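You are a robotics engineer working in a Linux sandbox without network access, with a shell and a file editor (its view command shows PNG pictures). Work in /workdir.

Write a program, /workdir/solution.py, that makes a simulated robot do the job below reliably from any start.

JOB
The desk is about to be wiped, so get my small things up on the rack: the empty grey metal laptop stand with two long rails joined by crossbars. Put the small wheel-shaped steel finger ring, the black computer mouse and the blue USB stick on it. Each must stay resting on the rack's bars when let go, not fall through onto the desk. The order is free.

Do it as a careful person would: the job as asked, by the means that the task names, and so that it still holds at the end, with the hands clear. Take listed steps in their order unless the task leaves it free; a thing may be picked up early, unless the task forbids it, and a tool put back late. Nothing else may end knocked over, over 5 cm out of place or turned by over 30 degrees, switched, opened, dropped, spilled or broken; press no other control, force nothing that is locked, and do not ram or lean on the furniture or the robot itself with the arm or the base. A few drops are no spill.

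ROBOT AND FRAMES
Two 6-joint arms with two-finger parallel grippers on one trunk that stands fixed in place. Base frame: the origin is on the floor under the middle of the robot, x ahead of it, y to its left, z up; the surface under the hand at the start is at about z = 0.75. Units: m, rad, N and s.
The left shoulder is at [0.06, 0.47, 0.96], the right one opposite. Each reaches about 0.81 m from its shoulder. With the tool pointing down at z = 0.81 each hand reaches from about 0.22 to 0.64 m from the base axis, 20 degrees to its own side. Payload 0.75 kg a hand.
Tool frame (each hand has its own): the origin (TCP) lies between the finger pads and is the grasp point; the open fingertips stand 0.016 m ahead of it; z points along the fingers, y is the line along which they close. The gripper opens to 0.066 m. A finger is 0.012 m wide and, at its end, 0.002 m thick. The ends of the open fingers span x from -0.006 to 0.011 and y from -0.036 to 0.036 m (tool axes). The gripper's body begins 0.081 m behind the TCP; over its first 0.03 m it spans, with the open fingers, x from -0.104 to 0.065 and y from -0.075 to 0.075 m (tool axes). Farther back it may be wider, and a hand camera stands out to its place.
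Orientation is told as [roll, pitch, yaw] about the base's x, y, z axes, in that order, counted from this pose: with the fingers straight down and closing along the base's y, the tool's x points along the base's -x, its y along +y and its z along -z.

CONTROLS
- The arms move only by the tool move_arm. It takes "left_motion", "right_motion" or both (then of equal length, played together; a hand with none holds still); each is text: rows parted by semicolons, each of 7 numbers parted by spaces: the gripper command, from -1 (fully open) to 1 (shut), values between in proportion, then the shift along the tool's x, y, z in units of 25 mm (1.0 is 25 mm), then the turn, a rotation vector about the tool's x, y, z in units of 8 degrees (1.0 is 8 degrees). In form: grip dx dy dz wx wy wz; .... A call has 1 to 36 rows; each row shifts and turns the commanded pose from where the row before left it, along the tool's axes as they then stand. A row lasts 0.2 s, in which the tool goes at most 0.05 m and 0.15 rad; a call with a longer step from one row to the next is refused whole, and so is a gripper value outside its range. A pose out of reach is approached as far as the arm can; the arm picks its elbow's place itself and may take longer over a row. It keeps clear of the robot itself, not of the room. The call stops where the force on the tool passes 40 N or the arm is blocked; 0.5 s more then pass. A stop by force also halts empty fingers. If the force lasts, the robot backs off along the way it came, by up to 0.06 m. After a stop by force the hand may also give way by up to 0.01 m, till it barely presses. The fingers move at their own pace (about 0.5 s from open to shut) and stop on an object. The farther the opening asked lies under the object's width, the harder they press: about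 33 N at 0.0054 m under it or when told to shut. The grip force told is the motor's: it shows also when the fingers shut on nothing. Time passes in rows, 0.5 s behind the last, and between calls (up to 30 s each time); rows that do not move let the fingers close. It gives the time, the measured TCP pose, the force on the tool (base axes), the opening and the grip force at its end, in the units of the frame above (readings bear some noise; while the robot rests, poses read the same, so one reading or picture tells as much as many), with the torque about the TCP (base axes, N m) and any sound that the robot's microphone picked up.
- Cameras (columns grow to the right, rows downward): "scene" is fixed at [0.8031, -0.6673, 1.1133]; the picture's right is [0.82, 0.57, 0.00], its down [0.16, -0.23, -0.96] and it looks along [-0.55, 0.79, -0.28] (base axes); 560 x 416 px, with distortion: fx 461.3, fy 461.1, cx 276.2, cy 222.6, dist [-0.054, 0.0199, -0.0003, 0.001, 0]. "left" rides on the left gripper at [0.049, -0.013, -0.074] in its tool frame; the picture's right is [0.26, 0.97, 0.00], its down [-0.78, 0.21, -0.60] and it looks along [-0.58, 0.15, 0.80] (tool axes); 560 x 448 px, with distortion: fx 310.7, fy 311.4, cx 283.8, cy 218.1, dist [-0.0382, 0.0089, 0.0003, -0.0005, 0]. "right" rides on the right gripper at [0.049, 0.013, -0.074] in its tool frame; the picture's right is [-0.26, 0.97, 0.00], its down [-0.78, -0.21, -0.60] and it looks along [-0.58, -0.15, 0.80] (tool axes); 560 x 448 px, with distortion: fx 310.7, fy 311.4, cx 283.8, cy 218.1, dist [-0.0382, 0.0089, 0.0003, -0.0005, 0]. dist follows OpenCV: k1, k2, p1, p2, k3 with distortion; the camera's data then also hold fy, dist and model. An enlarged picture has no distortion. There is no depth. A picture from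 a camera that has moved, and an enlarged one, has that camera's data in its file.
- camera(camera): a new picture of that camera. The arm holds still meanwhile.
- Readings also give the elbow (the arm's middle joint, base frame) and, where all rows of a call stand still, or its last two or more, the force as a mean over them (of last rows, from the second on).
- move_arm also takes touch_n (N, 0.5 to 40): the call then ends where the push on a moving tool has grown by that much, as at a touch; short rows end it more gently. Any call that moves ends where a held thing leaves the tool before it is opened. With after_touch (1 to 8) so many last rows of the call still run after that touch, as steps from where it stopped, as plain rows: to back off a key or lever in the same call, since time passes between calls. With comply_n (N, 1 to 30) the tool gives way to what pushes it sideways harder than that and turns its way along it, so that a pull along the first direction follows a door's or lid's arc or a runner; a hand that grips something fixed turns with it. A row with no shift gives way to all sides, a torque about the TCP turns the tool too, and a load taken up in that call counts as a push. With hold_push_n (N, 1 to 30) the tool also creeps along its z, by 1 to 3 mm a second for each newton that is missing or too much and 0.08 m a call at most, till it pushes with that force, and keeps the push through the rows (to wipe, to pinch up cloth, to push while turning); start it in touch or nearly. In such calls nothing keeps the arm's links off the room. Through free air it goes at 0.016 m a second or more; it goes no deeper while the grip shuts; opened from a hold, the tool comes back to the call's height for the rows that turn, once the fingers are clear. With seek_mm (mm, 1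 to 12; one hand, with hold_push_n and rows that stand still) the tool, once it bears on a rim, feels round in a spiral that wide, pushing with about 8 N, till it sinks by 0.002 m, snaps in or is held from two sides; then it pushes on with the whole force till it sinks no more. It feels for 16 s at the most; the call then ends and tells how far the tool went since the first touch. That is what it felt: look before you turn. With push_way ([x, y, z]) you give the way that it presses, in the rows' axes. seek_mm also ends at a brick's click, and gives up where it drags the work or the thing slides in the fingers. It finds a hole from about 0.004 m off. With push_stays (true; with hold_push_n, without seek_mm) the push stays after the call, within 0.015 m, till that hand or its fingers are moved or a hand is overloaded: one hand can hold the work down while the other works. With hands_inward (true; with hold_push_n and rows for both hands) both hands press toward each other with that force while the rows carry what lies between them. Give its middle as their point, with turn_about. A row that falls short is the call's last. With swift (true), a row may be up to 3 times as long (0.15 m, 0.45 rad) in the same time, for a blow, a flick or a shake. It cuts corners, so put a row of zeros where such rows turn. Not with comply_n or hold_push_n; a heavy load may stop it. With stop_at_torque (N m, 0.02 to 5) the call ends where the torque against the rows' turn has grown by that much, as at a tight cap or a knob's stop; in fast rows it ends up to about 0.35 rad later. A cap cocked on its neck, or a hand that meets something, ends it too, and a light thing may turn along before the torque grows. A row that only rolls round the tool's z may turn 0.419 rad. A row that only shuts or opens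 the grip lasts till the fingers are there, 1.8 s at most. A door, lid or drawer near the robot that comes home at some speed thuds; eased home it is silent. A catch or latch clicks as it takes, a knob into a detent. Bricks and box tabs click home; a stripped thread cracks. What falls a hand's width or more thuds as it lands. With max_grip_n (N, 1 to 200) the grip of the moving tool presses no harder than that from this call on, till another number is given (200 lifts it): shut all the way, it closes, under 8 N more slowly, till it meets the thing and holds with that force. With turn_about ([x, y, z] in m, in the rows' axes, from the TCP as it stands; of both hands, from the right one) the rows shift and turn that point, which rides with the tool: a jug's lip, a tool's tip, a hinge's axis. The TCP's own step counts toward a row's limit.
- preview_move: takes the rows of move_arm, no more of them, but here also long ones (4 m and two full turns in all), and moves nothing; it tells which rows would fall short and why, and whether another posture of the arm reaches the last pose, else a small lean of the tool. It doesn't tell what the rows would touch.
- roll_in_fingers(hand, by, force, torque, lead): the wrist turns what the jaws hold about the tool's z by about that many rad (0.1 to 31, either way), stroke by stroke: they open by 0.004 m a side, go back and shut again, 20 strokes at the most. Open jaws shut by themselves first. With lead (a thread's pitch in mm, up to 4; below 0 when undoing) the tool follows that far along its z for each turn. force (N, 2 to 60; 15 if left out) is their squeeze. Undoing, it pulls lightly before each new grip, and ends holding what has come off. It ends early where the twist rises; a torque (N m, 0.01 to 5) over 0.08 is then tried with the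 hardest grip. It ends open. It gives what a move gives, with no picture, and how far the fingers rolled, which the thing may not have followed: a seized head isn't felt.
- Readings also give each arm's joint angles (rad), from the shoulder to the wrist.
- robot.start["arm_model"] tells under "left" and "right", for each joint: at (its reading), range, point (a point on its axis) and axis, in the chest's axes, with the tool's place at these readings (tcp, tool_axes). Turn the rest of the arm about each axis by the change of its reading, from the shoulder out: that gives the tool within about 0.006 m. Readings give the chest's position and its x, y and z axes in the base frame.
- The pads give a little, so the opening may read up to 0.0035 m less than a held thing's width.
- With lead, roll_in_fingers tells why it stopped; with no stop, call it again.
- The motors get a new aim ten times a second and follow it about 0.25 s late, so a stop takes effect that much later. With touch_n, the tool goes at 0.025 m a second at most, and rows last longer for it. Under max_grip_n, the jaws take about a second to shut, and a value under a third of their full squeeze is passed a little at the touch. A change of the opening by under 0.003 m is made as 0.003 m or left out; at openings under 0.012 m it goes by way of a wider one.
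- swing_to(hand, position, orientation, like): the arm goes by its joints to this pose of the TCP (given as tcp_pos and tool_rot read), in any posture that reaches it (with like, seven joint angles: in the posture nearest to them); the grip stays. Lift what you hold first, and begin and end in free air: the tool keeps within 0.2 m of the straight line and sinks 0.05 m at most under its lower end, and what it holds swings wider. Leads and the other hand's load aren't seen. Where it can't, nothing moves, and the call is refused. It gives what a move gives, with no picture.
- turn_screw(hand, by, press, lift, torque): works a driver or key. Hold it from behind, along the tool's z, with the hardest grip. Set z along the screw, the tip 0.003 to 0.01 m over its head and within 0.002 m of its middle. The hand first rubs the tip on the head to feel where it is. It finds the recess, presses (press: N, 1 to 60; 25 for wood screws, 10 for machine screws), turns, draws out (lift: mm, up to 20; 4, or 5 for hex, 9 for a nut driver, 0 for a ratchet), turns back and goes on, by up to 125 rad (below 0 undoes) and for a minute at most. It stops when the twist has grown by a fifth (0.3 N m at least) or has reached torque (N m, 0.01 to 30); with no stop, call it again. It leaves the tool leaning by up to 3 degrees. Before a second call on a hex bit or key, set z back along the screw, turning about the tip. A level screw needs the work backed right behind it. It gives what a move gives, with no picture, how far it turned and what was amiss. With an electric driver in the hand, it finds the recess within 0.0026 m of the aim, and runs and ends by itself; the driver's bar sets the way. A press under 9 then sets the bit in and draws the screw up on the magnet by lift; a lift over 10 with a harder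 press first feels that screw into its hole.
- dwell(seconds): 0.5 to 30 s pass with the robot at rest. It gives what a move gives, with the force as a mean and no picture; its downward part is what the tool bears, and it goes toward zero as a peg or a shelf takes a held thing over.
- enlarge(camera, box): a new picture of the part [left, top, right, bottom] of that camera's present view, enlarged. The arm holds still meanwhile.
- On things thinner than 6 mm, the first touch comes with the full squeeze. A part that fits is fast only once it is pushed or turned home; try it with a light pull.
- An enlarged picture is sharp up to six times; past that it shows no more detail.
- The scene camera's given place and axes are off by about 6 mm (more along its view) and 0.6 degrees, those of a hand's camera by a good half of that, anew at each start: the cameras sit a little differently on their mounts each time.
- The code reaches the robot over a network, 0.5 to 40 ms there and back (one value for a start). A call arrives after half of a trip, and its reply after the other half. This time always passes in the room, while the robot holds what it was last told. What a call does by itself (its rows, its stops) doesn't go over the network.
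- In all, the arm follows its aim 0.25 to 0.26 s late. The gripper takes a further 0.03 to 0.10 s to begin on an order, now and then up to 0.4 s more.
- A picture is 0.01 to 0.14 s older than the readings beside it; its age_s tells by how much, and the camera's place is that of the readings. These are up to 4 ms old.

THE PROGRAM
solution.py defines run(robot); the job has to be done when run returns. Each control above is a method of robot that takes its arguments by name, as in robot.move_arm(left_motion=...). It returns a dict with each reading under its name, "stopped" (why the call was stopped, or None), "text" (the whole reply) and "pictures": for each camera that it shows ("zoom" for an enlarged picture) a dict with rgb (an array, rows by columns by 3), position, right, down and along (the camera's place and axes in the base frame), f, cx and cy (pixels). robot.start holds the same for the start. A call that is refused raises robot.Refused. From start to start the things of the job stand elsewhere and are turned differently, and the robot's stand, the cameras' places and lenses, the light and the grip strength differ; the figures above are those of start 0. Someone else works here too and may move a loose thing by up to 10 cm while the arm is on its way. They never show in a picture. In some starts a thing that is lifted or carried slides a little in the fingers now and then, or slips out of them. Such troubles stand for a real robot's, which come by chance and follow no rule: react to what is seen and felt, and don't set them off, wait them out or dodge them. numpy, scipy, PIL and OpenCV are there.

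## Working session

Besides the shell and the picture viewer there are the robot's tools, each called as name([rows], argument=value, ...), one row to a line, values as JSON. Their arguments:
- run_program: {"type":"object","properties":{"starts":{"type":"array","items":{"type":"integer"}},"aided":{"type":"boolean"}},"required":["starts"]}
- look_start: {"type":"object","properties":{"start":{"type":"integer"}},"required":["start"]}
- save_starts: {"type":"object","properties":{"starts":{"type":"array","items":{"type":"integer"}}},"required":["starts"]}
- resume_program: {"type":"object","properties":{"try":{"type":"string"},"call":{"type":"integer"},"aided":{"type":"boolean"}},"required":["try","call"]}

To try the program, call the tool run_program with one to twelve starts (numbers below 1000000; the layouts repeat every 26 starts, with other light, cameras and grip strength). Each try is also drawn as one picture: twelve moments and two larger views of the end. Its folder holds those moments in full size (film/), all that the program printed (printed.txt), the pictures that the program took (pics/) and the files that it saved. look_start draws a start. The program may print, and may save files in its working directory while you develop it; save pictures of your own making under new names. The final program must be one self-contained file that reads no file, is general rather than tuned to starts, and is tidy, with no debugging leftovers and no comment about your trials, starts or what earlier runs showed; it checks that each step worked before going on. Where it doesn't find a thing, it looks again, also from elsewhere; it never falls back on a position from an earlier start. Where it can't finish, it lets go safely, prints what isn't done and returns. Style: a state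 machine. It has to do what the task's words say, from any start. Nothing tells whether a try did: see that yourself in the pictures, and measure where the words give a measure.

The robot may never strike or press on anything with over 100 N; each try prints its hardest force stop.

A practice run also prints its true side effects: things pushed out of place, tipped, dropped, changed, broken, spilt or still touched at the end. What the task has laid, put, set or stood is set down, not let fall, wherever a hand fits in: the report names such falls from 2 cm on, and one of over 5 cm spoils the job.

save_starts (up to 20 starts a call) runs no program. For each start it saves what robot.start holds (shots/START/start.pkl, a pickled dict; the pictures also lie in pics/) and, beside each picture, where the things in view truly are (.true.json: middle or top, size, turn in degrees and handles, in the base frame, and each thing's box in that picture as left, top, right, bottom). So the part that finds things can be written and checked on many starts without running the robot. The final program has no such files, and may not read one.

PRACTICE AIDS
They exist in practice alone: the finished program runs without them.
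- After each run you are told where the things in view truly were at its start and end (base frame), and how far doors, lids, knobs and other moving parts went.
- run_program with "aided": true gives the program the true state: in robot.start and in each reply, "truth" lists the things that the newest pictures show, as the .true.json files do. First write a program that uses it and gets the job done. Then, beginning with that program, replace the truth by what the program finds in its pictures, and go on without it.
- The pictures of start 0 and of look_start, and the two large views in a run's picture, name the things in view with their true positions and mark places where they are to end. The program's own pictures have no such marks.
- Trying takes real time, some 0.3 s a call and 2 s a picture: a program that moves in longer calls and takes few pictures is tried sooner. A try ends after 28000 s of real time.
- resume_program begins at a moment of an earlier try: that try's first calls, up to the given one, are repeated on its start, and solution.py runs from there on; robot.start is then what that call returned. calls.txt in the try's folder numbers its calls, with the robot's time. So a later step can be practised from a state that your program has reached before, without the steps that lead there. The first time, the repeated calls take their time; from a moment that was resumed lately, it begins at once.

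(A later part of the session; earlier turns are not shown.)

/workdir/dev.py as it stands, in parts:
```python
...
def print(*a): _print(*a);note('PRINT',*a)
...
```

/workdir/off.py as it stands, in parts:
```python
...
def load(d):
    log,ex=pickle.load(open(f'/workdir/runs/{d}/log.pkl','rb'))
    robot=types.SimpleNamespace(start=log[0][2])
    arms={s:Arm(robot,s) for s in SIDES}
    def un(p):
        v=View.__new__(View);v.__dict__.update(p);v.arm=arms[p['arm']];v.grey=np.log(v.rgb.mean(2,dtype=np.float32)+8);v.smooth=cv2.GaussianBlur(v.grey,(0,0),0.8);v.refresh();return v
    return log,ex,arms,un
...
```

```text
truly, at the start (base frame, m): steel finger ring middle [0.438, 0.296, 0.754], turned -111.0 degrees; laptop stand middle [0.401, 0.088, 0.766], turned -90.0 degrees; computer mouse middle [0.681, 0.249, 0.772], turned -73.0 degrees; usb stick middle [0.345, -0.253, 0.754], turned -110.0 degrees; grey felt coaster middle [0.53, -0.12, 0.752], turned -90.0 degrees; forward-arrow key middle [0.61, 0.353, 0.778], slid to -0.0 (shut 0.0, open 0.004); down-arrow key middle [0.61, 0.375, 0.778], slid to -0.0 (shut 0.0, open 0.004); back-arrow key middle [0.61, 0.394, 0.778], slid to -0.0 (shut 0.0, open 0.004); page-down key middle [0.629, 0.353, 0.78], slid to -0.0 (shut 0.0, open 0.004); second control key middle [0.61, 0.413, 0.778], slid to -0.0 (shut 0.0, open 0.004); up-arrow key middle [0.629, 0.375, 0.78], slid to -0.0 (shut 0.0, open 0.004); earbud case lid middle [0.598, 0.126, 0.774], turned to -0.0 degrees (shut 0.0, open 105.0); function key middle [0.61, 0.432, 0.778], slid to -0.0 (shut 0.0, open 0.004); second shift key middle [0.629, 0.401, 0.78], slid to -0.0 (shut 0.0, open 0.004); page-up key middle [0.648, 0.353, 0.781], slid to -0.0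 (shut 0.0, open 0.004); earbud case middle [0.598, 0.126, 0.761], turned -85.0 degrees
truly, at the end (base frame, m): steel finger ring middle [0.34, 0.158, 0.768], turned -109.0 degrees; laptop stand middle [0.401, 0.088, 0.766], turned -90.0 degrees; computer mouse middle [0.435, 0.088, 0.787], turned -90.0 degrees; usb stick middle [0.355, 0.015, 0.77], turned -179.0 degrees; wooden wrist rest middle [0.544, 0.5, 0.762], turned -90.0 degrees; main mouse button middle [0.468, 0.102, 0.791], slid to -0.0 (shut 0.0, open 0.001); forward-arrow key middle [0.61, 0.353, 0.778], slid to -0.0 (shut 0.0, open 0.004); page-down key middle [0.629, 0.353, 0.78], slid to -0.0 (shut 0.0, open 0.004); second shift key middle [0.629, 0.401, 0.78], slid to -0.0 (shut 0.0, open 0.004); second mouse button middle [0.467, 0.074, 0.791], slid to -0.0 (shut 0.0, open 0.001); space bar middle [0.61, 0.52, 0.778], slid to -0.0 (shut 0.0, open 0.004); enter key middle [0.648, 0.387, 0.781], slid to -0.0 (shut 0.0, open 0.004); page-up key middle [0.648, 0.353, 0.781], slid to -0.0 (shut 0.0, open 0.004); grey felt coaster middle [0.53, -0.12, 0.752], turned -90.0 degrees; backslash key middle [0.667, 0.38, 0.783], slid to -0.0 (shut 0.0, open 0.004); delete key middle [0.667, 0.353, 0.783], slid to -0.0 (shut 0.0, open 0.004)
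truly, parts that move: forward-arrow key slides from 0 (shut) to 4 (open) mm: -0 at the start, -0 to -0 on the way, -0 at the end; down-arrow key slides from 0 (shut) to 4 (open) mm: -0 at the start, -0 to -0 on the way, -0 at the end; back-arrow key slides from 0 (shut) to 4 (open) mm: -0 at the start, -0 to -0 on the way, -0 at the end; page-down key slides from 0 (shut) to 4 (open) mm: -0 at the start, -0 to -0 on the way, -0 at the end; second control key slides from 0 (shut) to 4 (open) mm: -0 at the start, -0 to -0 on the way, -0 at the end; up-arrow key slides from 0 (shut) to 4 (open) mm: -0 at the start, -0 to -0 on the way, -0 at the end; earbud case lid turns from 0 (shut) to 105 (open) degrees: -0 at the start, -0 to -0 on the way, -0 at the end; function key slides from 0 (shut) to 4 (open) mm: -0 at the start, -0 to -0 on the way, -0 at the end
The mouse is on the rack.
The USB stick is on the rack.
The ring is on the rack.

start 149: the program ran to its end; ended at 279 s after 215 calls; force stops 0; side effects: none; picture: runs/026_start149/film.png
truly, at the start (base frame, m): steel finger ring middle [0.381, 0.279, 0.754], turned -171.0 degrees; laptop stand middle [0.339, 0.064, 0.766], turned -86.0 degrees; computer mouse middle [0.531, 0.284, 0.772], turned 83.0 degrees; usb stick middle [0.273, -0.157, 0.754], turned 74.0 degrees; second mouse button middle [0.501, 0.302, 0.775], slid to -0.0 (shut 0.0, open 0.001); mouse wheel middle [0.501, 0.288, 0.775], turned to -0.0 degrees (shut 0.0, open 360.0); main mouse button middle [0.497, 0.274, 0.775], slid to -0.0 (shut 0.0, open 0.001); mouse forward button middle [0.503, 0.264, 0.77], slid to -0.0 (shut 0.0, open 0.001); mouse back button middle [0.519, 0.262, 0.774], slid to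 -0.0 (shut 0.0, open 0.001); forward-arrow key middle [0.56, 0.353, 0.778], slid to -0.0 (shut 0.0, open 0.004); down-arrow key middle [0.56, 0.375, 0.778], slid to -0.0 (shut 0.0, open 0.004); back-arrow key middle [0.56, 0.394, 0.778], slid to -0.0 (shut 0.0, open 0.004); page-down key middle [0.579, 0.353, 0.78], slid to -0.0 (shut 0.0, open 0.004); up-arrow key middle [0.579, 0.375, 0.78], slid to -0.0 (shut 0.0, open 0.004); second control key middle [0.56, 0.413, 0.778], slid to -0.0 (shut 0.0, open 0.004); second shift key middle [0.579, 0.402, 0.78], slid to -0.0 (shut 0.0, open 0.004)
truly, at the end (base frame, m): steel finger ring middle [0.274, 0.129, 0.768], turned -168.0 degrees; laptop stand middle [0.339, 0.064, 0.766], turned -86.0 degrees; computer mouse middle [0.379, 0.064, 0.787], turned 95.0 degrees; usb stick middle [0.299, -0.011, 0.77], turned 4.0 degrees; wooden wrist rest middle [0.493, 0.5, 0.762], turned -90.0 degrees; down-arrow key middle [0.56, 0.375, 0.778], slid to -0.0 (shut 0.0, open 0.004); back-arrow key middle [0.56, 0.394, 0.778], slid to -0.0 (shut 0.0, open 0.004); forward-arrow key middle [0.56, 0.353, 0.778], slid to -0.0 (shut 0.0, open 0.004); second control key middle [0.56, 0.413, 0.778], slid to -0.0 (shut 0.0, open 0.004); function key middle [0.56, 0.432, 0.778], slid to -0.0 (shut 0.0, open 0.004); second alt key middle [0.56, 0.452, 0.778], slid to -0.0 (shut 0.0, open 0.004); up-arrow key middle [0.579, 0.375, 0.78], slid to -0.0 (shut 0.0, open 0.004); second shift key middle [0.579, 0.402, 0.78], slid to -0.0 (shut 0.0, open 0.004); page-down key middle [0.579, 0.353, 0.78], slid to -0.0 (shut 0.0, open 0.004); slash key middle [0.579, 0.428, 0.78], slid to -0.0 (shut 0.0, open 0.004); full-stop key middle [0.579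, 0.447, 0.78], slid to -0.0 (shut 0.0, open 0.004)
truly, parts that move: second mouse button slides from 0 (shut) to 1 (open) mm: -0 at the start, -0 to -0 on the way, -0 at the end; mouse wheel turns from 0 (shut) to 360 (open) degrees: -0 at the start, -0 to -0 on the way, -0 at the end; main mouse button slides from 0 (shut) to 1 (open) mm: -0 at the start, -0 to -0 on the way, -0 at the end; mouse forward button slides from 0 (shut) to 1 (open) mm: -0 at the start, -0 to -0 on the way, -0 at the end; mouse back button slides from 0 (shut) to 1 (open) mm: -0 at the start, -0 to -0 on the way, -0 at the end; forward-arrow key slides from 0 (shut) to 4 (open) mm: -0 at the start, -0 to -0 on the way, -0 at the end; down-arrow key slides from 0 (shut) to 4 (open) mm: -0 at the start, -0 to -0 on the way, -0 at the end; back-arrow key slides from 0 (shut) to 4 (open) mm: -0 at the start, -0 to -0 on the way, -0 at the end
The mouse is on the rack.
The USB stick is on the rack.
The ring is on the rack.

start 150: the program ran to its end; ended at 275 s after 213 calls; force stops 0; side effects: none; picture: runs/026_start150/film.png
truly, at the start (base frame, m): steel finger ring middle [0.422, 0.27, 0.754], turned -163.0 degrees; laptop stand middle [0.395, 0.093, 0.766], turned -88.0 degrees; computer mouse middle [0.681, 0.199, 0.772], turned -73.0 degrees; usb stick middle [0.37, -0.25, 0.754], turned -152.0 degrees; grey felt coaster middle [0.53, -0.17, 0.752], turned -90.0 degrees; earbud case lid middle [0.598, 0.076, 0.774], turned to -0.0 degrees (shut 0.0, open 105.0); earbud case middle [0.598, 0.076, 0.761], turned -85.0 degrees; forward-arrow key middle [0.61, 0.303, 0.778], slid to -0.0 (shut 0.0, open 0.004); down-arrow key middle [0.61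, 0.325, 0.778], slid to -0.0 (shut 0.0, open 0.004); back-arrow key middle [0.61, 0.344, 0.778], slid to -0.0 (shut 0.0, open 0.004); page-down key middle [0.629, 0.303, 0.78], slid to -0.0 (shut 0.0, open 0.004); second control key middle [0.61, 0.363, 0.778], slid to -0.0 (shut 0.0, open 0.004); up-arrow key middle [0.629, 0.325, 0.78], slid to -0.0 (shut 0.0, open 0.004); function key middle [0.61, 0.382, 0.778], slid to -0.0 (shut 0.0, open 0.004); second shift key middle [0.629, 0.352, 0.78], slid to -0.0 (shut 0.0, open 0.004); page-up key middle [0.648, 0.303, 0.781], slid to -0.0 (shut 0.0, open 0.004)
truly, at the end (base frame, m): steel finger ring middle [0.331, 0.163, 0.768], turned -161.0 degrees; laptop stand middle [0.396, 0.093, 0.766], turned -88.0 degrees; computer mouse middle [0.43, 0.094, 0.787], turned -88.0 degrees; usb stick middle [0.352, 0.019, 0.77], turned -178.0 degrees; wooden wrist rest middle [0.543, 0.45, 0.762], turned -90.0 degrees; mouse back button middle [0.438, 0.118, 0.79], slid to -0.0 (shut 0.0, open 0.001); mouse forward button middle [0.454, 0.119, 0.787], slid to -0.0 (shut 0.0, open 0.001); main mouse button middle [0.462, 0.11, 0.791], slid to -0.0 (shut 0.0, open 0.001); function key middle [0.61, 0.382, 0.778], slid to -0.0 (shut 0.0, open 0.004); second control key middle [0.61, 0.363, 0.778], slid to -0.0 (shut 0.0, open 0.004); second alt key middle [0.61, 0.402, 0.778], slid to -0.0 (shut 0.0, open 0.004); back-arrow key middle [0.61, 0.344, 0.778], slid to -0.0 (shut 0.0, open 0.004); down-arrow key middle [0.61, 0.325, 0.778], slid to -0.0 (shut 0.0, open 0.004); mouse wheel middle [0.46, 0.096, 0.792], turned to -0.0 degrees (shut 0.0, open 360.0); forward-arrow key middle [0.61, 0.303, 0.778], slid to -0.0 (shut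 0.0, open 0.004); space bar middle [0.61, 0.471, 0.778], slid to -0.0 (shut 0.0, open 0.004)
truly, parts that move: earbud case lid turns from 0 (shut) to 105 (open) degrees: -0 at the start, -0 to -0 on the way, -0 at the end; forward-arrow key slides from 0 (shut) to 4 (open) mm: -0 at the start, -0 to -0 on the way, -0 at the end; down-arrow key slides from 0 (shut) to 4 (open) mm: -0 at the start, -0 to -0 on the way, -0 at the end; back-arrow key slides from 0 (shut) to 4 (open) mm: -0 at the start, -0 to -0 on the way, -0 at the end; page-down key slides from 0 (shut) to 4 (open) mm: -0 at the start, -0 to -0 on the way, -0 at the end; second control key slides from 0 (shut) to 4 (open) mm: -0 at the start, -0 to -0 on the way, -0 at the end; up-arrow key slides from 0 (shut) to 4 (open) mm: -0 at the start, -0 to -0 on the way, -0 at the end; function key slides from 0 (shut) to 4 (open) mm: -0 at the start, -0 to -0 on the way, -0 at the end
The mouse is on the rack.
The USB stick is on the rack.
The ring is on the rack.

start 151: the program ran to its end; ended at 277 s after 214 calls; force stops 0; side effects: none; picture: runs/026_start151/film.png
truly, at the start (base frame, m): steel finger ring middle [0.456, 0.234, 0.754], turned 19.0 degrees; laptop stand middle [0.481, -0.02, 0.766], turned -90.0 degrees; computer mouse middle [0.706, 0.185, 0.772], turned -96.0 degrees; usb stick middle [0.376, -0.176, 0.754], turned 29.0 degrees
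truly, at the end (base frame, m): steel finger ring middle [0.421, 0.05, 0.768], turned 20.0 degrees; laptop stand middle [0.481, -0.02, 0.766], turned -90.0 degrees; computer mouse middle [0.514, -0.019, 0.787], turned -91.0 degrees; usb stick middle [0.434, -0.089, 0.77], turned 0.0 degrees; wooden wrist rest middle [0.594, 0.4, 0.762], turned -90.0 degrees; grey felt coaster middle [0.58, -0.22, 0.752], turned -90.0 degrees; second alt key middle [0.66, 0.351, 0.778], slid to -0.0 (shut 0.0, open 0.004); space bar middle [0.66, 0.42, 0.778], slid to -0.0 (shut 0.0, open 0.004); function key middle [0.66, 0.332, 0.778], slid to -0.0 (shut 0.0, open 0.004); second control key middle [0.66, 0.313, 0.778], slid to -0.0 (shut 0.0, open 0.004); back-arrow key middle [0.66, 0.294, 0.778], slid to -0.0 (shut 0.0, open 0.004); down-arrow key middle [0.66, 0.275, 0.778], slid to -0.0 (shut 0.0, open 0.004); alt key middle [0.66, 0.492, 0.778], slid to -0.0 (shut 0.0, open 0.004); m key middle [0.679, 0.385, 0.78], slid to -0.0 (shut 0.0, open 0.004); comma key middle [0.679, 0.366, 0.78], slid to -0.0 (shut 0.0, open 0.004); n key middle [0.679, 0.404, 0.78], slid to -0.0 (shut 0.0, open 0.004)
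truly, parts that move: space bar slides from 0 (shut) to 4 (open) mm: -0 at the start, -0 to -0 on the way, -0 at the end; second alt key slides from 0 (shut) to 4 (open) mm: -0 at the start, -0 to -0 on the way, -0 at the end; function key slides from 0 (shut) to 4 (open) mm: -0 at the start, -0 to -0 on the way, -0 at the end; second control key slides from 0 (shut) to 4 (open) mm: -0 at the start, -0 to -0 on the way, -0 at the end; n key slides from 0 (shut) to 4 (open) mm: -0 at the start, -0 to -0 on the way, -0 at the end; m key slides from 0 (shut) to 4 (open) mm: -0 at the start, -0 to -0 on the way, -0 at the end; back-arrow key slides from 0 (shut) to 4 (open) mm: -0 at the start, -0 to -0 on the way, -0 at the end; b key slides from 0 (shut) to 4 (open) mm: -0 at the start, -0 to -0 on the way, -0 at the end
The mouse is on the rack.
The USB stick is on the rack.
The ring is on the rack.

start 152: the program ran to its end; ended at 307 s after 245 calls; force stops 0; side effects: none; picture: runs/026_start152/film.png
truly, at the start (base frame, m): steel finger ring middle [0.422, 0.229, 0.754], turned 68.0 degrees; laptop stand middle [0.412, 0.042, 0.766], turned -79.0 degrees; computer mouse middle [0.681, 0.199, 0.772], turned -73.0 degrees; usb stick middle [0.372, -0.101, 0.754], turned 179.0 degrees; grey felt coaster middle [0.53, -0.17, 0.752], turned -90.0 degrees; forward-arrow key middle [0.61, 0.303, 0.778], slid to -0.0 (shut 0.0, open 0.004); earbud case lid middle [0.598, 0.076, 0.774], turned to -0.0 degrees (shut 0.0, open 105.0); down-arrow key middle [0.61, 0.325, 0.778], slid to -0.0 (shut 0.0, open 0.004); earbud case middle [0.598, 0.076, 0.761], turned -85.0 degrees; page-down key middle [0.629, 0.303, 0.78], slid to -0.0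 (shut 0.0, open 0.004); back-arrow key middle [0.61, 0.344, 0.778], slid to -0.0 (shut 0.0, open 0.004); up-arrow key middle [0.629, 0.325, 0.78], slid to -0.0 (shut 0.0, open 0.004); second control key middle [0.61, 0.363, 0.778], slid to -0.0 (shut 0.0, open 0.004); page-up key middle [0.648, 0.303, 0.781], slid to -0.0 (shut 0.0, open 0.004); second shift key middle [0.629, 0.352, 0.78], slid to -0.0 (shut 0.0, open 0.004); function key middle [0.61, 0.382, 0.778], slid to -0.0 (shut 0.0, open 0.004)
truly, at the end (base frame, m): steel finger ring middle [0.338, 0.103, 0.768], turned 82.0 degrees; laptop stand middle [0.412, 0.043, 0.766], turned -79.0 degrees; computer mouse middle [0.447, 0.046, 0.787], turned -80.0 degrees; usb stick middle [0.382, -0.033, 0.77], turned -169.0 degrees; wooden wrist rest middle [0.543, 0.45, 0.762], turned -90.0 degrees; function key middle [0.61, 0.382, 0.778], slid to -0.0 (shut 0.0, open 0.004); second control key middle [0.61, 0.363, 0.778], slid to -0.0 (shut 0.0, open 0.004); second alt key middle [0.61, 0.402, 0.778], slid to -0.0 (shut 0.0, open 0.004); back-arrow key middle [0.61, 0.344, 0.778], slid to -0.0 (shut 0.0, open 0.004); down-arrow key middle [0.61, 0.325, 0.778], slid to -0.0 (shut 0.0, open 0.004); forward-arrow key middle [0.61, 0.303, 0.778], slid to -0.0 (shut 0.0, open 0.004); phone charging plug middle [0.463, 0.641, 0.753], turned -98.0 degrees; space bar middle [0.61, 0.471, 0.778], slid to -0.0 (shut 0.0, open 0.004); grey felt coaster middle [0.53, -0.17, 0.752], turned -90.0 degrees; slash key middle [0.629, 0.378, 0.78], slid to -0.0 (shut 0.0, open 0.004); full-stop key middle [0.629, 0.397, 0.78], slid to -0.0 (shut 0.0, open 0.004)
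truly, parts that move: forward-arrow key slides from 0 (shut) to 4 (open) mm: -0 at the start, -0 to -0 on the way, -0 at the end; earbud case lid turns from 0 (shut) to 105 (open) degrees: -0 at the start, -0 to -0 on the way, -0 at the end; down-arrow key slides from 0 (shut) to 4 (open) mm: -0 at the start, -0 to -0 on the way, -0 at the end; page-down key slides from 0 (shut) to 4 (open) mm: -0 at the start, -0 to -0 on the way, -0 at the end; back-arrow key slides from 0 (shut) to 4 (open) mm: -0 at the start, -0 to -0 on the way, -0 at the end; up-arrow key slides from 0 (shut) to 4 (open) mm: -0 at the start, -0 to -0 on the way, -0 at the end; second control key slides from 0 (shut) to 4 (open) mm: -0 at the start, -0 to -0 on the way, -0 at the end; page-up key slides from 0 (shut) to 4 (open) mm: -0 at the start, -0 to -0 on the way, -0 at the end
APPROACH: the ring is not where it was
The mouse is on the rack.
The USB stick is on the rack.
The ring is on the rack.

start 153: the program ran to its end; ended at 284 s after 220 calls; force stops 0; side effects: none; picture: runs/026_start153/film.png
truly, at the start (base frame, m): steel finger ring middle [0.369, 0.315, 0.754], turned -30.0 degrees; laptop stand middle [0.431, 0.03, 0.766], turned -90.0 degrees; computer mouse middle [0.681, 0.199, 0.772], turned -73.0 degrees; usb stick middle [0.4, -0.281, 0.754], turned -112.0 degrees; grey felt coaster middle [0.53, -0.17, 0.752], turned -90.0 degrees; earbud case lid middle [0.598, 0.076, 0.774], turned to -0.0 degrees (shut 0.0, open 105.0); forward-arrow key middle [0.61, 0.303, 0.778], slid to -0.0 (shut 0.0, open 0.004); earbud case middle [0.598, 0.076, 0.761], turned -85.0 degrees; down-arrow key middle [0.61, 0.325, 0.778], slid to -0.0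 (shut 0.0, open 0.004); page-down key middle [0.629, 0.303, 0.78], slid to -0.0 (shut 0.0, open 0.004); back-arrow key middle [0.61, 0.344, 0.778], slid to -0.0 (shut 0.0, open 0.004); up-arrow key middle [0.629, 0.325, 0.78], slid to -0.0 (shut 0.0, open 0.004); second control key middle [0.61, 0.363, 0.778], slid to -0.0 (shut 0.0, open 0.004); page-up key middle [0.648, 0.303, 0.781], slid to -0.0 (shut 0.0, open 0.004); second shift key middle [0.629, 0.352, 0.78], slid to -0.0 (shut 0.0, open 0.004); function key middle [0.61, 0.382, 0.778], slid to -0.0 (shut 0.0, open 0.004)
truly, at the end (base frame, m): steel finger ring middle [0.37, 0.102, 0.768], turned -31.0 degrees; laptop stand middle [0.431, 0.03, 0.766], turned -90.0 degrees; computer mouse middle [0.463, 0.029, 0.787], turned -90.0 degrees; usb stick middle [0.384, -0.038, 0.77], turned 180.0 degrees; wooden wrist rest middle [0.543, 0.45, 0.762], turned -90.0 degrees; function key middle [0.61, 0.382, 0.778], slid to -0.0 (shut 0.0, open 0.004); second control key middle [0.61, 0.363, 0.778], slid to -0.0 (shut 0.0, open 0.004); second alt key middle [0.61, 0.402, 0.778], slid to -0.0 (shut 0.0, open 0.004); back-arrow key middle [0.61, 0.344, 0.778], slid to -0.0 (shut 0.0, open 0.004); down-arrow key middle [0.61, 0.325, 0.778], slid to -0.0 (shut 0.0, open 0.004); forward-arrow key middle [0.61, 0.303, 0.778], slid to -0.0 (shut 0.0, open 0.004); phone charging plug middle [0.463, 0.641, 0.753], turned -98.0 degrees; grey felt coaster middle [0.53, -0.17, 0.752], turned -90.0 degrees; space bar middle [0.61, 0.471, 0.778], slid to -0.0 (shut 0.0, open 0.004); slash key middle [0.629, 0.378, 0.78], slid to -0.0 (shut 0.0, open 0.004); full-stop key middle [0.629, 0.397, 0.78], slid to -0.0 (shut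 0.0, open 0.004)
truly, parts that move: earbud case lid turns from 0 (shut) to 105 (open) degrees: -0 at the start, -0 to -0 on the way, -0 at the end; forward-arrow key slides from 0 (shut) to 4 (open) mm: -0 at the start, -0 to -0 on the way, -0 at the end; down-arrow key slides from 0 (shut) to 4 (open) mm: -0 at the start, -0 to -0 on the way, -0 at the end; page-down key slides from 0 (shut) to 4 (open) mm: -0 at the start, -0 to -0 on the way, -0 at the end; back-arrow key slides from 0 (shut) to 4 (open) mm: -0 at the start, -0 to -0 on the way, -0 at the end; up-arrow key slides from 0 (shut) to 4 (open) mm: -0 at the start, -0 to -0 on the way, -0 at the end; second control key slides from 0 (shut) to 4 (open) mm: -0 at the start, -0 to -0 on the way, -0 at the end; page-up key slides from 0 (shut) to 4 (open) mm: -0 at the start, -0 to -0 on the way, -0 at the end
The mouse is on the rack.
The USB stick is on the rack.
The ring is on the rack.
```

```bash
cd /workdir && cat > endcheck.py <<'E'
import numpy as np,cv2,glob,sys
rows={ # ring, rack(+turn), mouse, stick
142:((.321,.1,.768),(.381,.03,-90),(.414,.027,.787),(.335,-.043,.77)),
143:((.294,-.003,.771),(.346,-.08,-96),(.382,-.087,.786),(.294,-.146,.769)),
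144:((.323,0,.768),(.381,-.07,-90),(.411,-.07,.787),(.333,-.143,.77)),
145:((.284,.051,.768),(.35,-.017,-85),(.384,-.014,.787),(.311,-.092,.77)),
146:((.372,.159,.768),(.419,.077,-100),(.451,.071,.787),(.364,.017,.77)),
147:((.323,.103,.768),(.374,.023,-98),(.407,.018,.787),(.317,-.04,.77)),
148:((.34,.158,.768),(.401,.088,-90),(.435,.088,.787),(.355,.015,.77)),
149:((.274,.129,.768),(.339,.064,-86),(.379,.064,.787),(.299,-.011,.77)),
150:((.331,.163,.768),(.396,.093,-88),(.43,.094,.787),(.352,.019,.77)),
151:((.421,.05,.768),(.481,-.02,-90),(.514,-.019,.787),(.434,-.089,.77)),
152:((.338,.103,.768),(.412,.043,-79),(.447,.046,.787),(.382,-.033,.77)),
153:((.37,.102,.768),(.431,.03,-90),(.463,.029,.787),(.384,-.038,.77))}
print('rack frame, mm; rails at y=+-72.4 (half width 13), crossbars at x=-3 and 77')
for s,(r,k,m,u) in rows.items():
    a=np.radians(k[2]+90);R=np.array([[np.cos(a),np.sin(a)],[-np.sin(a),np.cos(a)]])
    f=lambda p:(np.r_[R@(np.array(p[:2])-k[:2]),p[2]-.75]*1000).round().astype(int).tolist()
    print(s,'ring',f(r),'mouse',f(m),'stick',f(u))
E
python endcheck.py; python - <<'E'
import cv2,glob,numpy as np
ims=[]
for d in sorted(glob.glob('/workdir/runs/026_start*')):
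    f=[p for p in sorted(glob.glob(d+'/pics/*.png')) if 'zoom' not in p]
    i=cv2.imread(f[-4]);i=(255*(i/255.)**0.7).astype(np.uint8);i=cv2.resize(i,(350,280),interpolation=cv2.INTER_AREA)
    cv2.putText(i,d[-3:],(4,18),0,0.6,(0,255,255),2);ims.append(i)
cv2.imwrite('/workdir/v/a.png',np.vstack([np.hstack(ims[k:k+4]) for k in (0,4,8)]))
E
```

```text
rack frame, mm; rails at y=+-72.4 (half width 13), crossbars at x=-3 and 77
142 ring [-60, 70, 18] mouse [33, -3, 37] stick [-46, -73, 20]
143 ring [-60, 71, 21] mouse [37, -3, 36] stick [-45, -71, 19]
144 ring [-58, 70, 18] mouse [30, 0, 37] stick [-48, -73, 20]
145 ring [-60, 73, 18] mouse [34, 0, 37] stick [-45, -71, 20]
146 ring [-61, 73, 18] mouse [33, 0, 37] stick [-44, -69, 20]
147 ring [-62, 72, 18] mouse [33, 0, 37] stick [-48, -70, 20]
148 ring [-61, 70, 18] mouse [34, 0, 37] stick [-46, -73, 20]
149 ring [-60, 69, 18] mouse [40, -3, 37] stick [-45, -72, 20]
150 ring [-63, 72, 18] mouse [34, 0, 37] stick [-47, -72, 20]
151 ring [-60, 70, 18] mouse [33, 1, 37] stick [-47, -69, 20]
152 ring [-61, 73, 18] mouse [35, -4, 37] stick [-44, -69, 20]
153 ring [-61, 72, 18] mouse [32, -1, 37] stick [-47, -68, 20]
```

View /workdir/v/a.png

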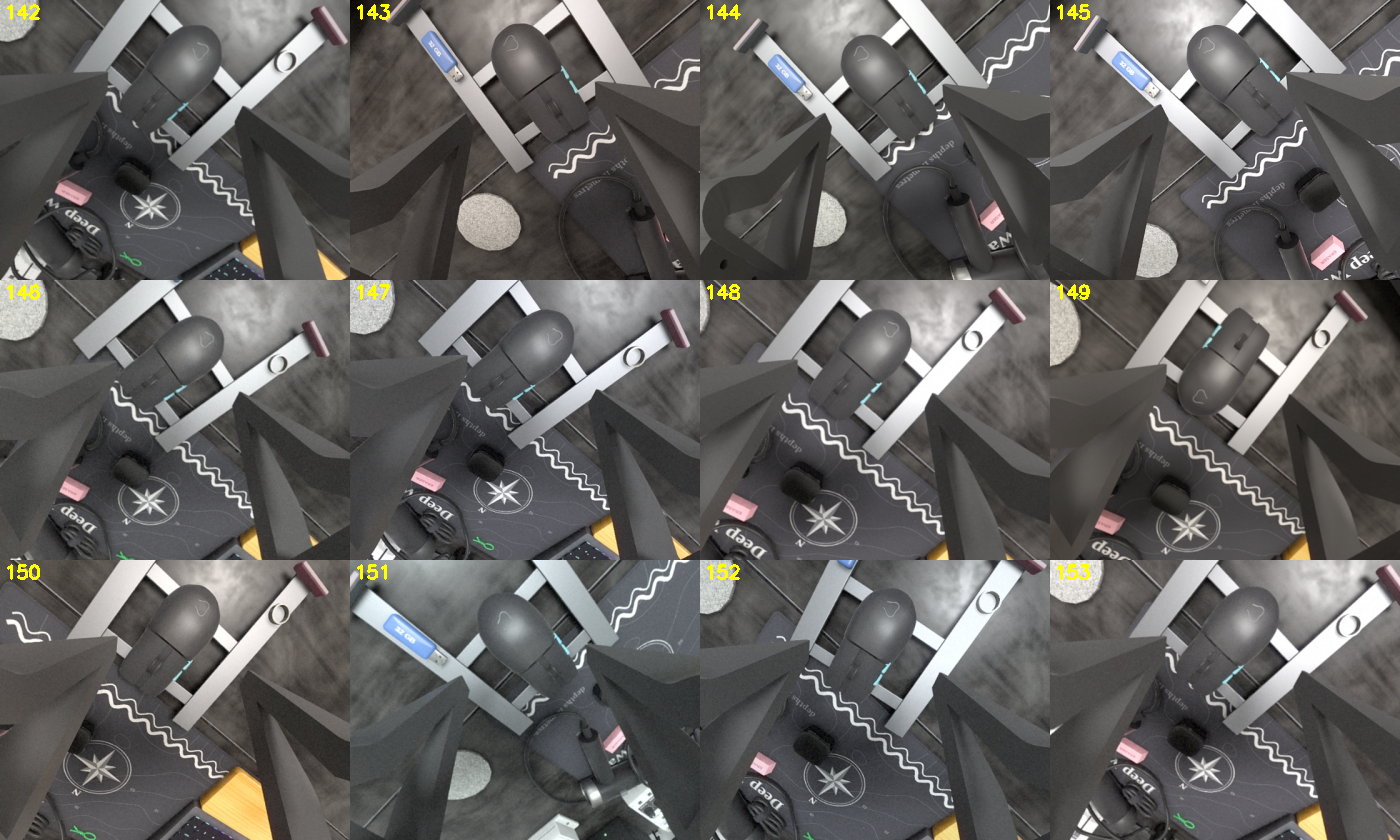

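```bash
cd /workdir && python - <<'E'
import cv2,glob,numpy as np
ims=[]
for d in ['026_start143','023_start130','026_start145']:
    f=[p for p in sorted(glob.glob(f'/workdir/runs/{d}/pics/*.png')) if 'zoom' in p]
    row=[cv2.resize(cv2.imread(p),(350,280),interpolation=cv2.INTER_AREA) for p in f[-6:-4]]
    cv2.putText(row[0],d[-3:],(4,18),0,0.6,(0,255,255),2);ims.append(np.vstack(row))
cv2.imwrite('/workdir/v/a.png',np.hstack(ims))
E
python - <<'E'
import pickle,glob
for d in ['022_start26','015_start13','022_start32']:
    log,_=pickle.load(open(f'/workdir/runs/{d}/log.pkl','rb'))
    for name in('steel finger ring','laptop stand'):
        t=[t for _,_,r in log for t in r.get('truth',[]) if t['name']==name][-1]
        print(d,{k:t[k] for k in t if k in('name','centre','tilt','yaw','size')})
E
```

```text
022_start26 {'name': 'steel finger ring', 'centre': [0.331, 0.117, 0.771], 'size': [0.022, 0.021, 0.008], 'yaw': -172.0, 'tilt': 3}
022_start26 {'name': 'laptop stand', 'centre': [0.364, 0.031, 0.766], 'size': [0.189, 0.217, 0.031], 'yaw': -108.0, 'tilt': 2}
015_start13 {'name': 'steel finger ring', 'centre': [0.294, -0.004, 0.771], 'size': [0.022, 0.021, 0.008], 'yaw': -3.0, 'tilt': 3}
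015_start13 {'name': 'laptop stand', 'centre': [0.346, -0.08, 0.766], 'size': [0.189, 0.217, 0.031], 'yaw': -96.0, 'tilt': 1}
022_start32 {'name': 'steel finger ring', 'centre': [0.321, 0.1, 0.768], 'size': [0.022, 0.021, 0.008], 'yaw': -90.0, 'tilt': 3}
022_start32 {'name': 'laptop stand', 'centre': [0.381, 0.03, 0.766], 'size': [0.189, 0.217, 0.031], 'yaw': -90.0, 'tilt': 2}
```

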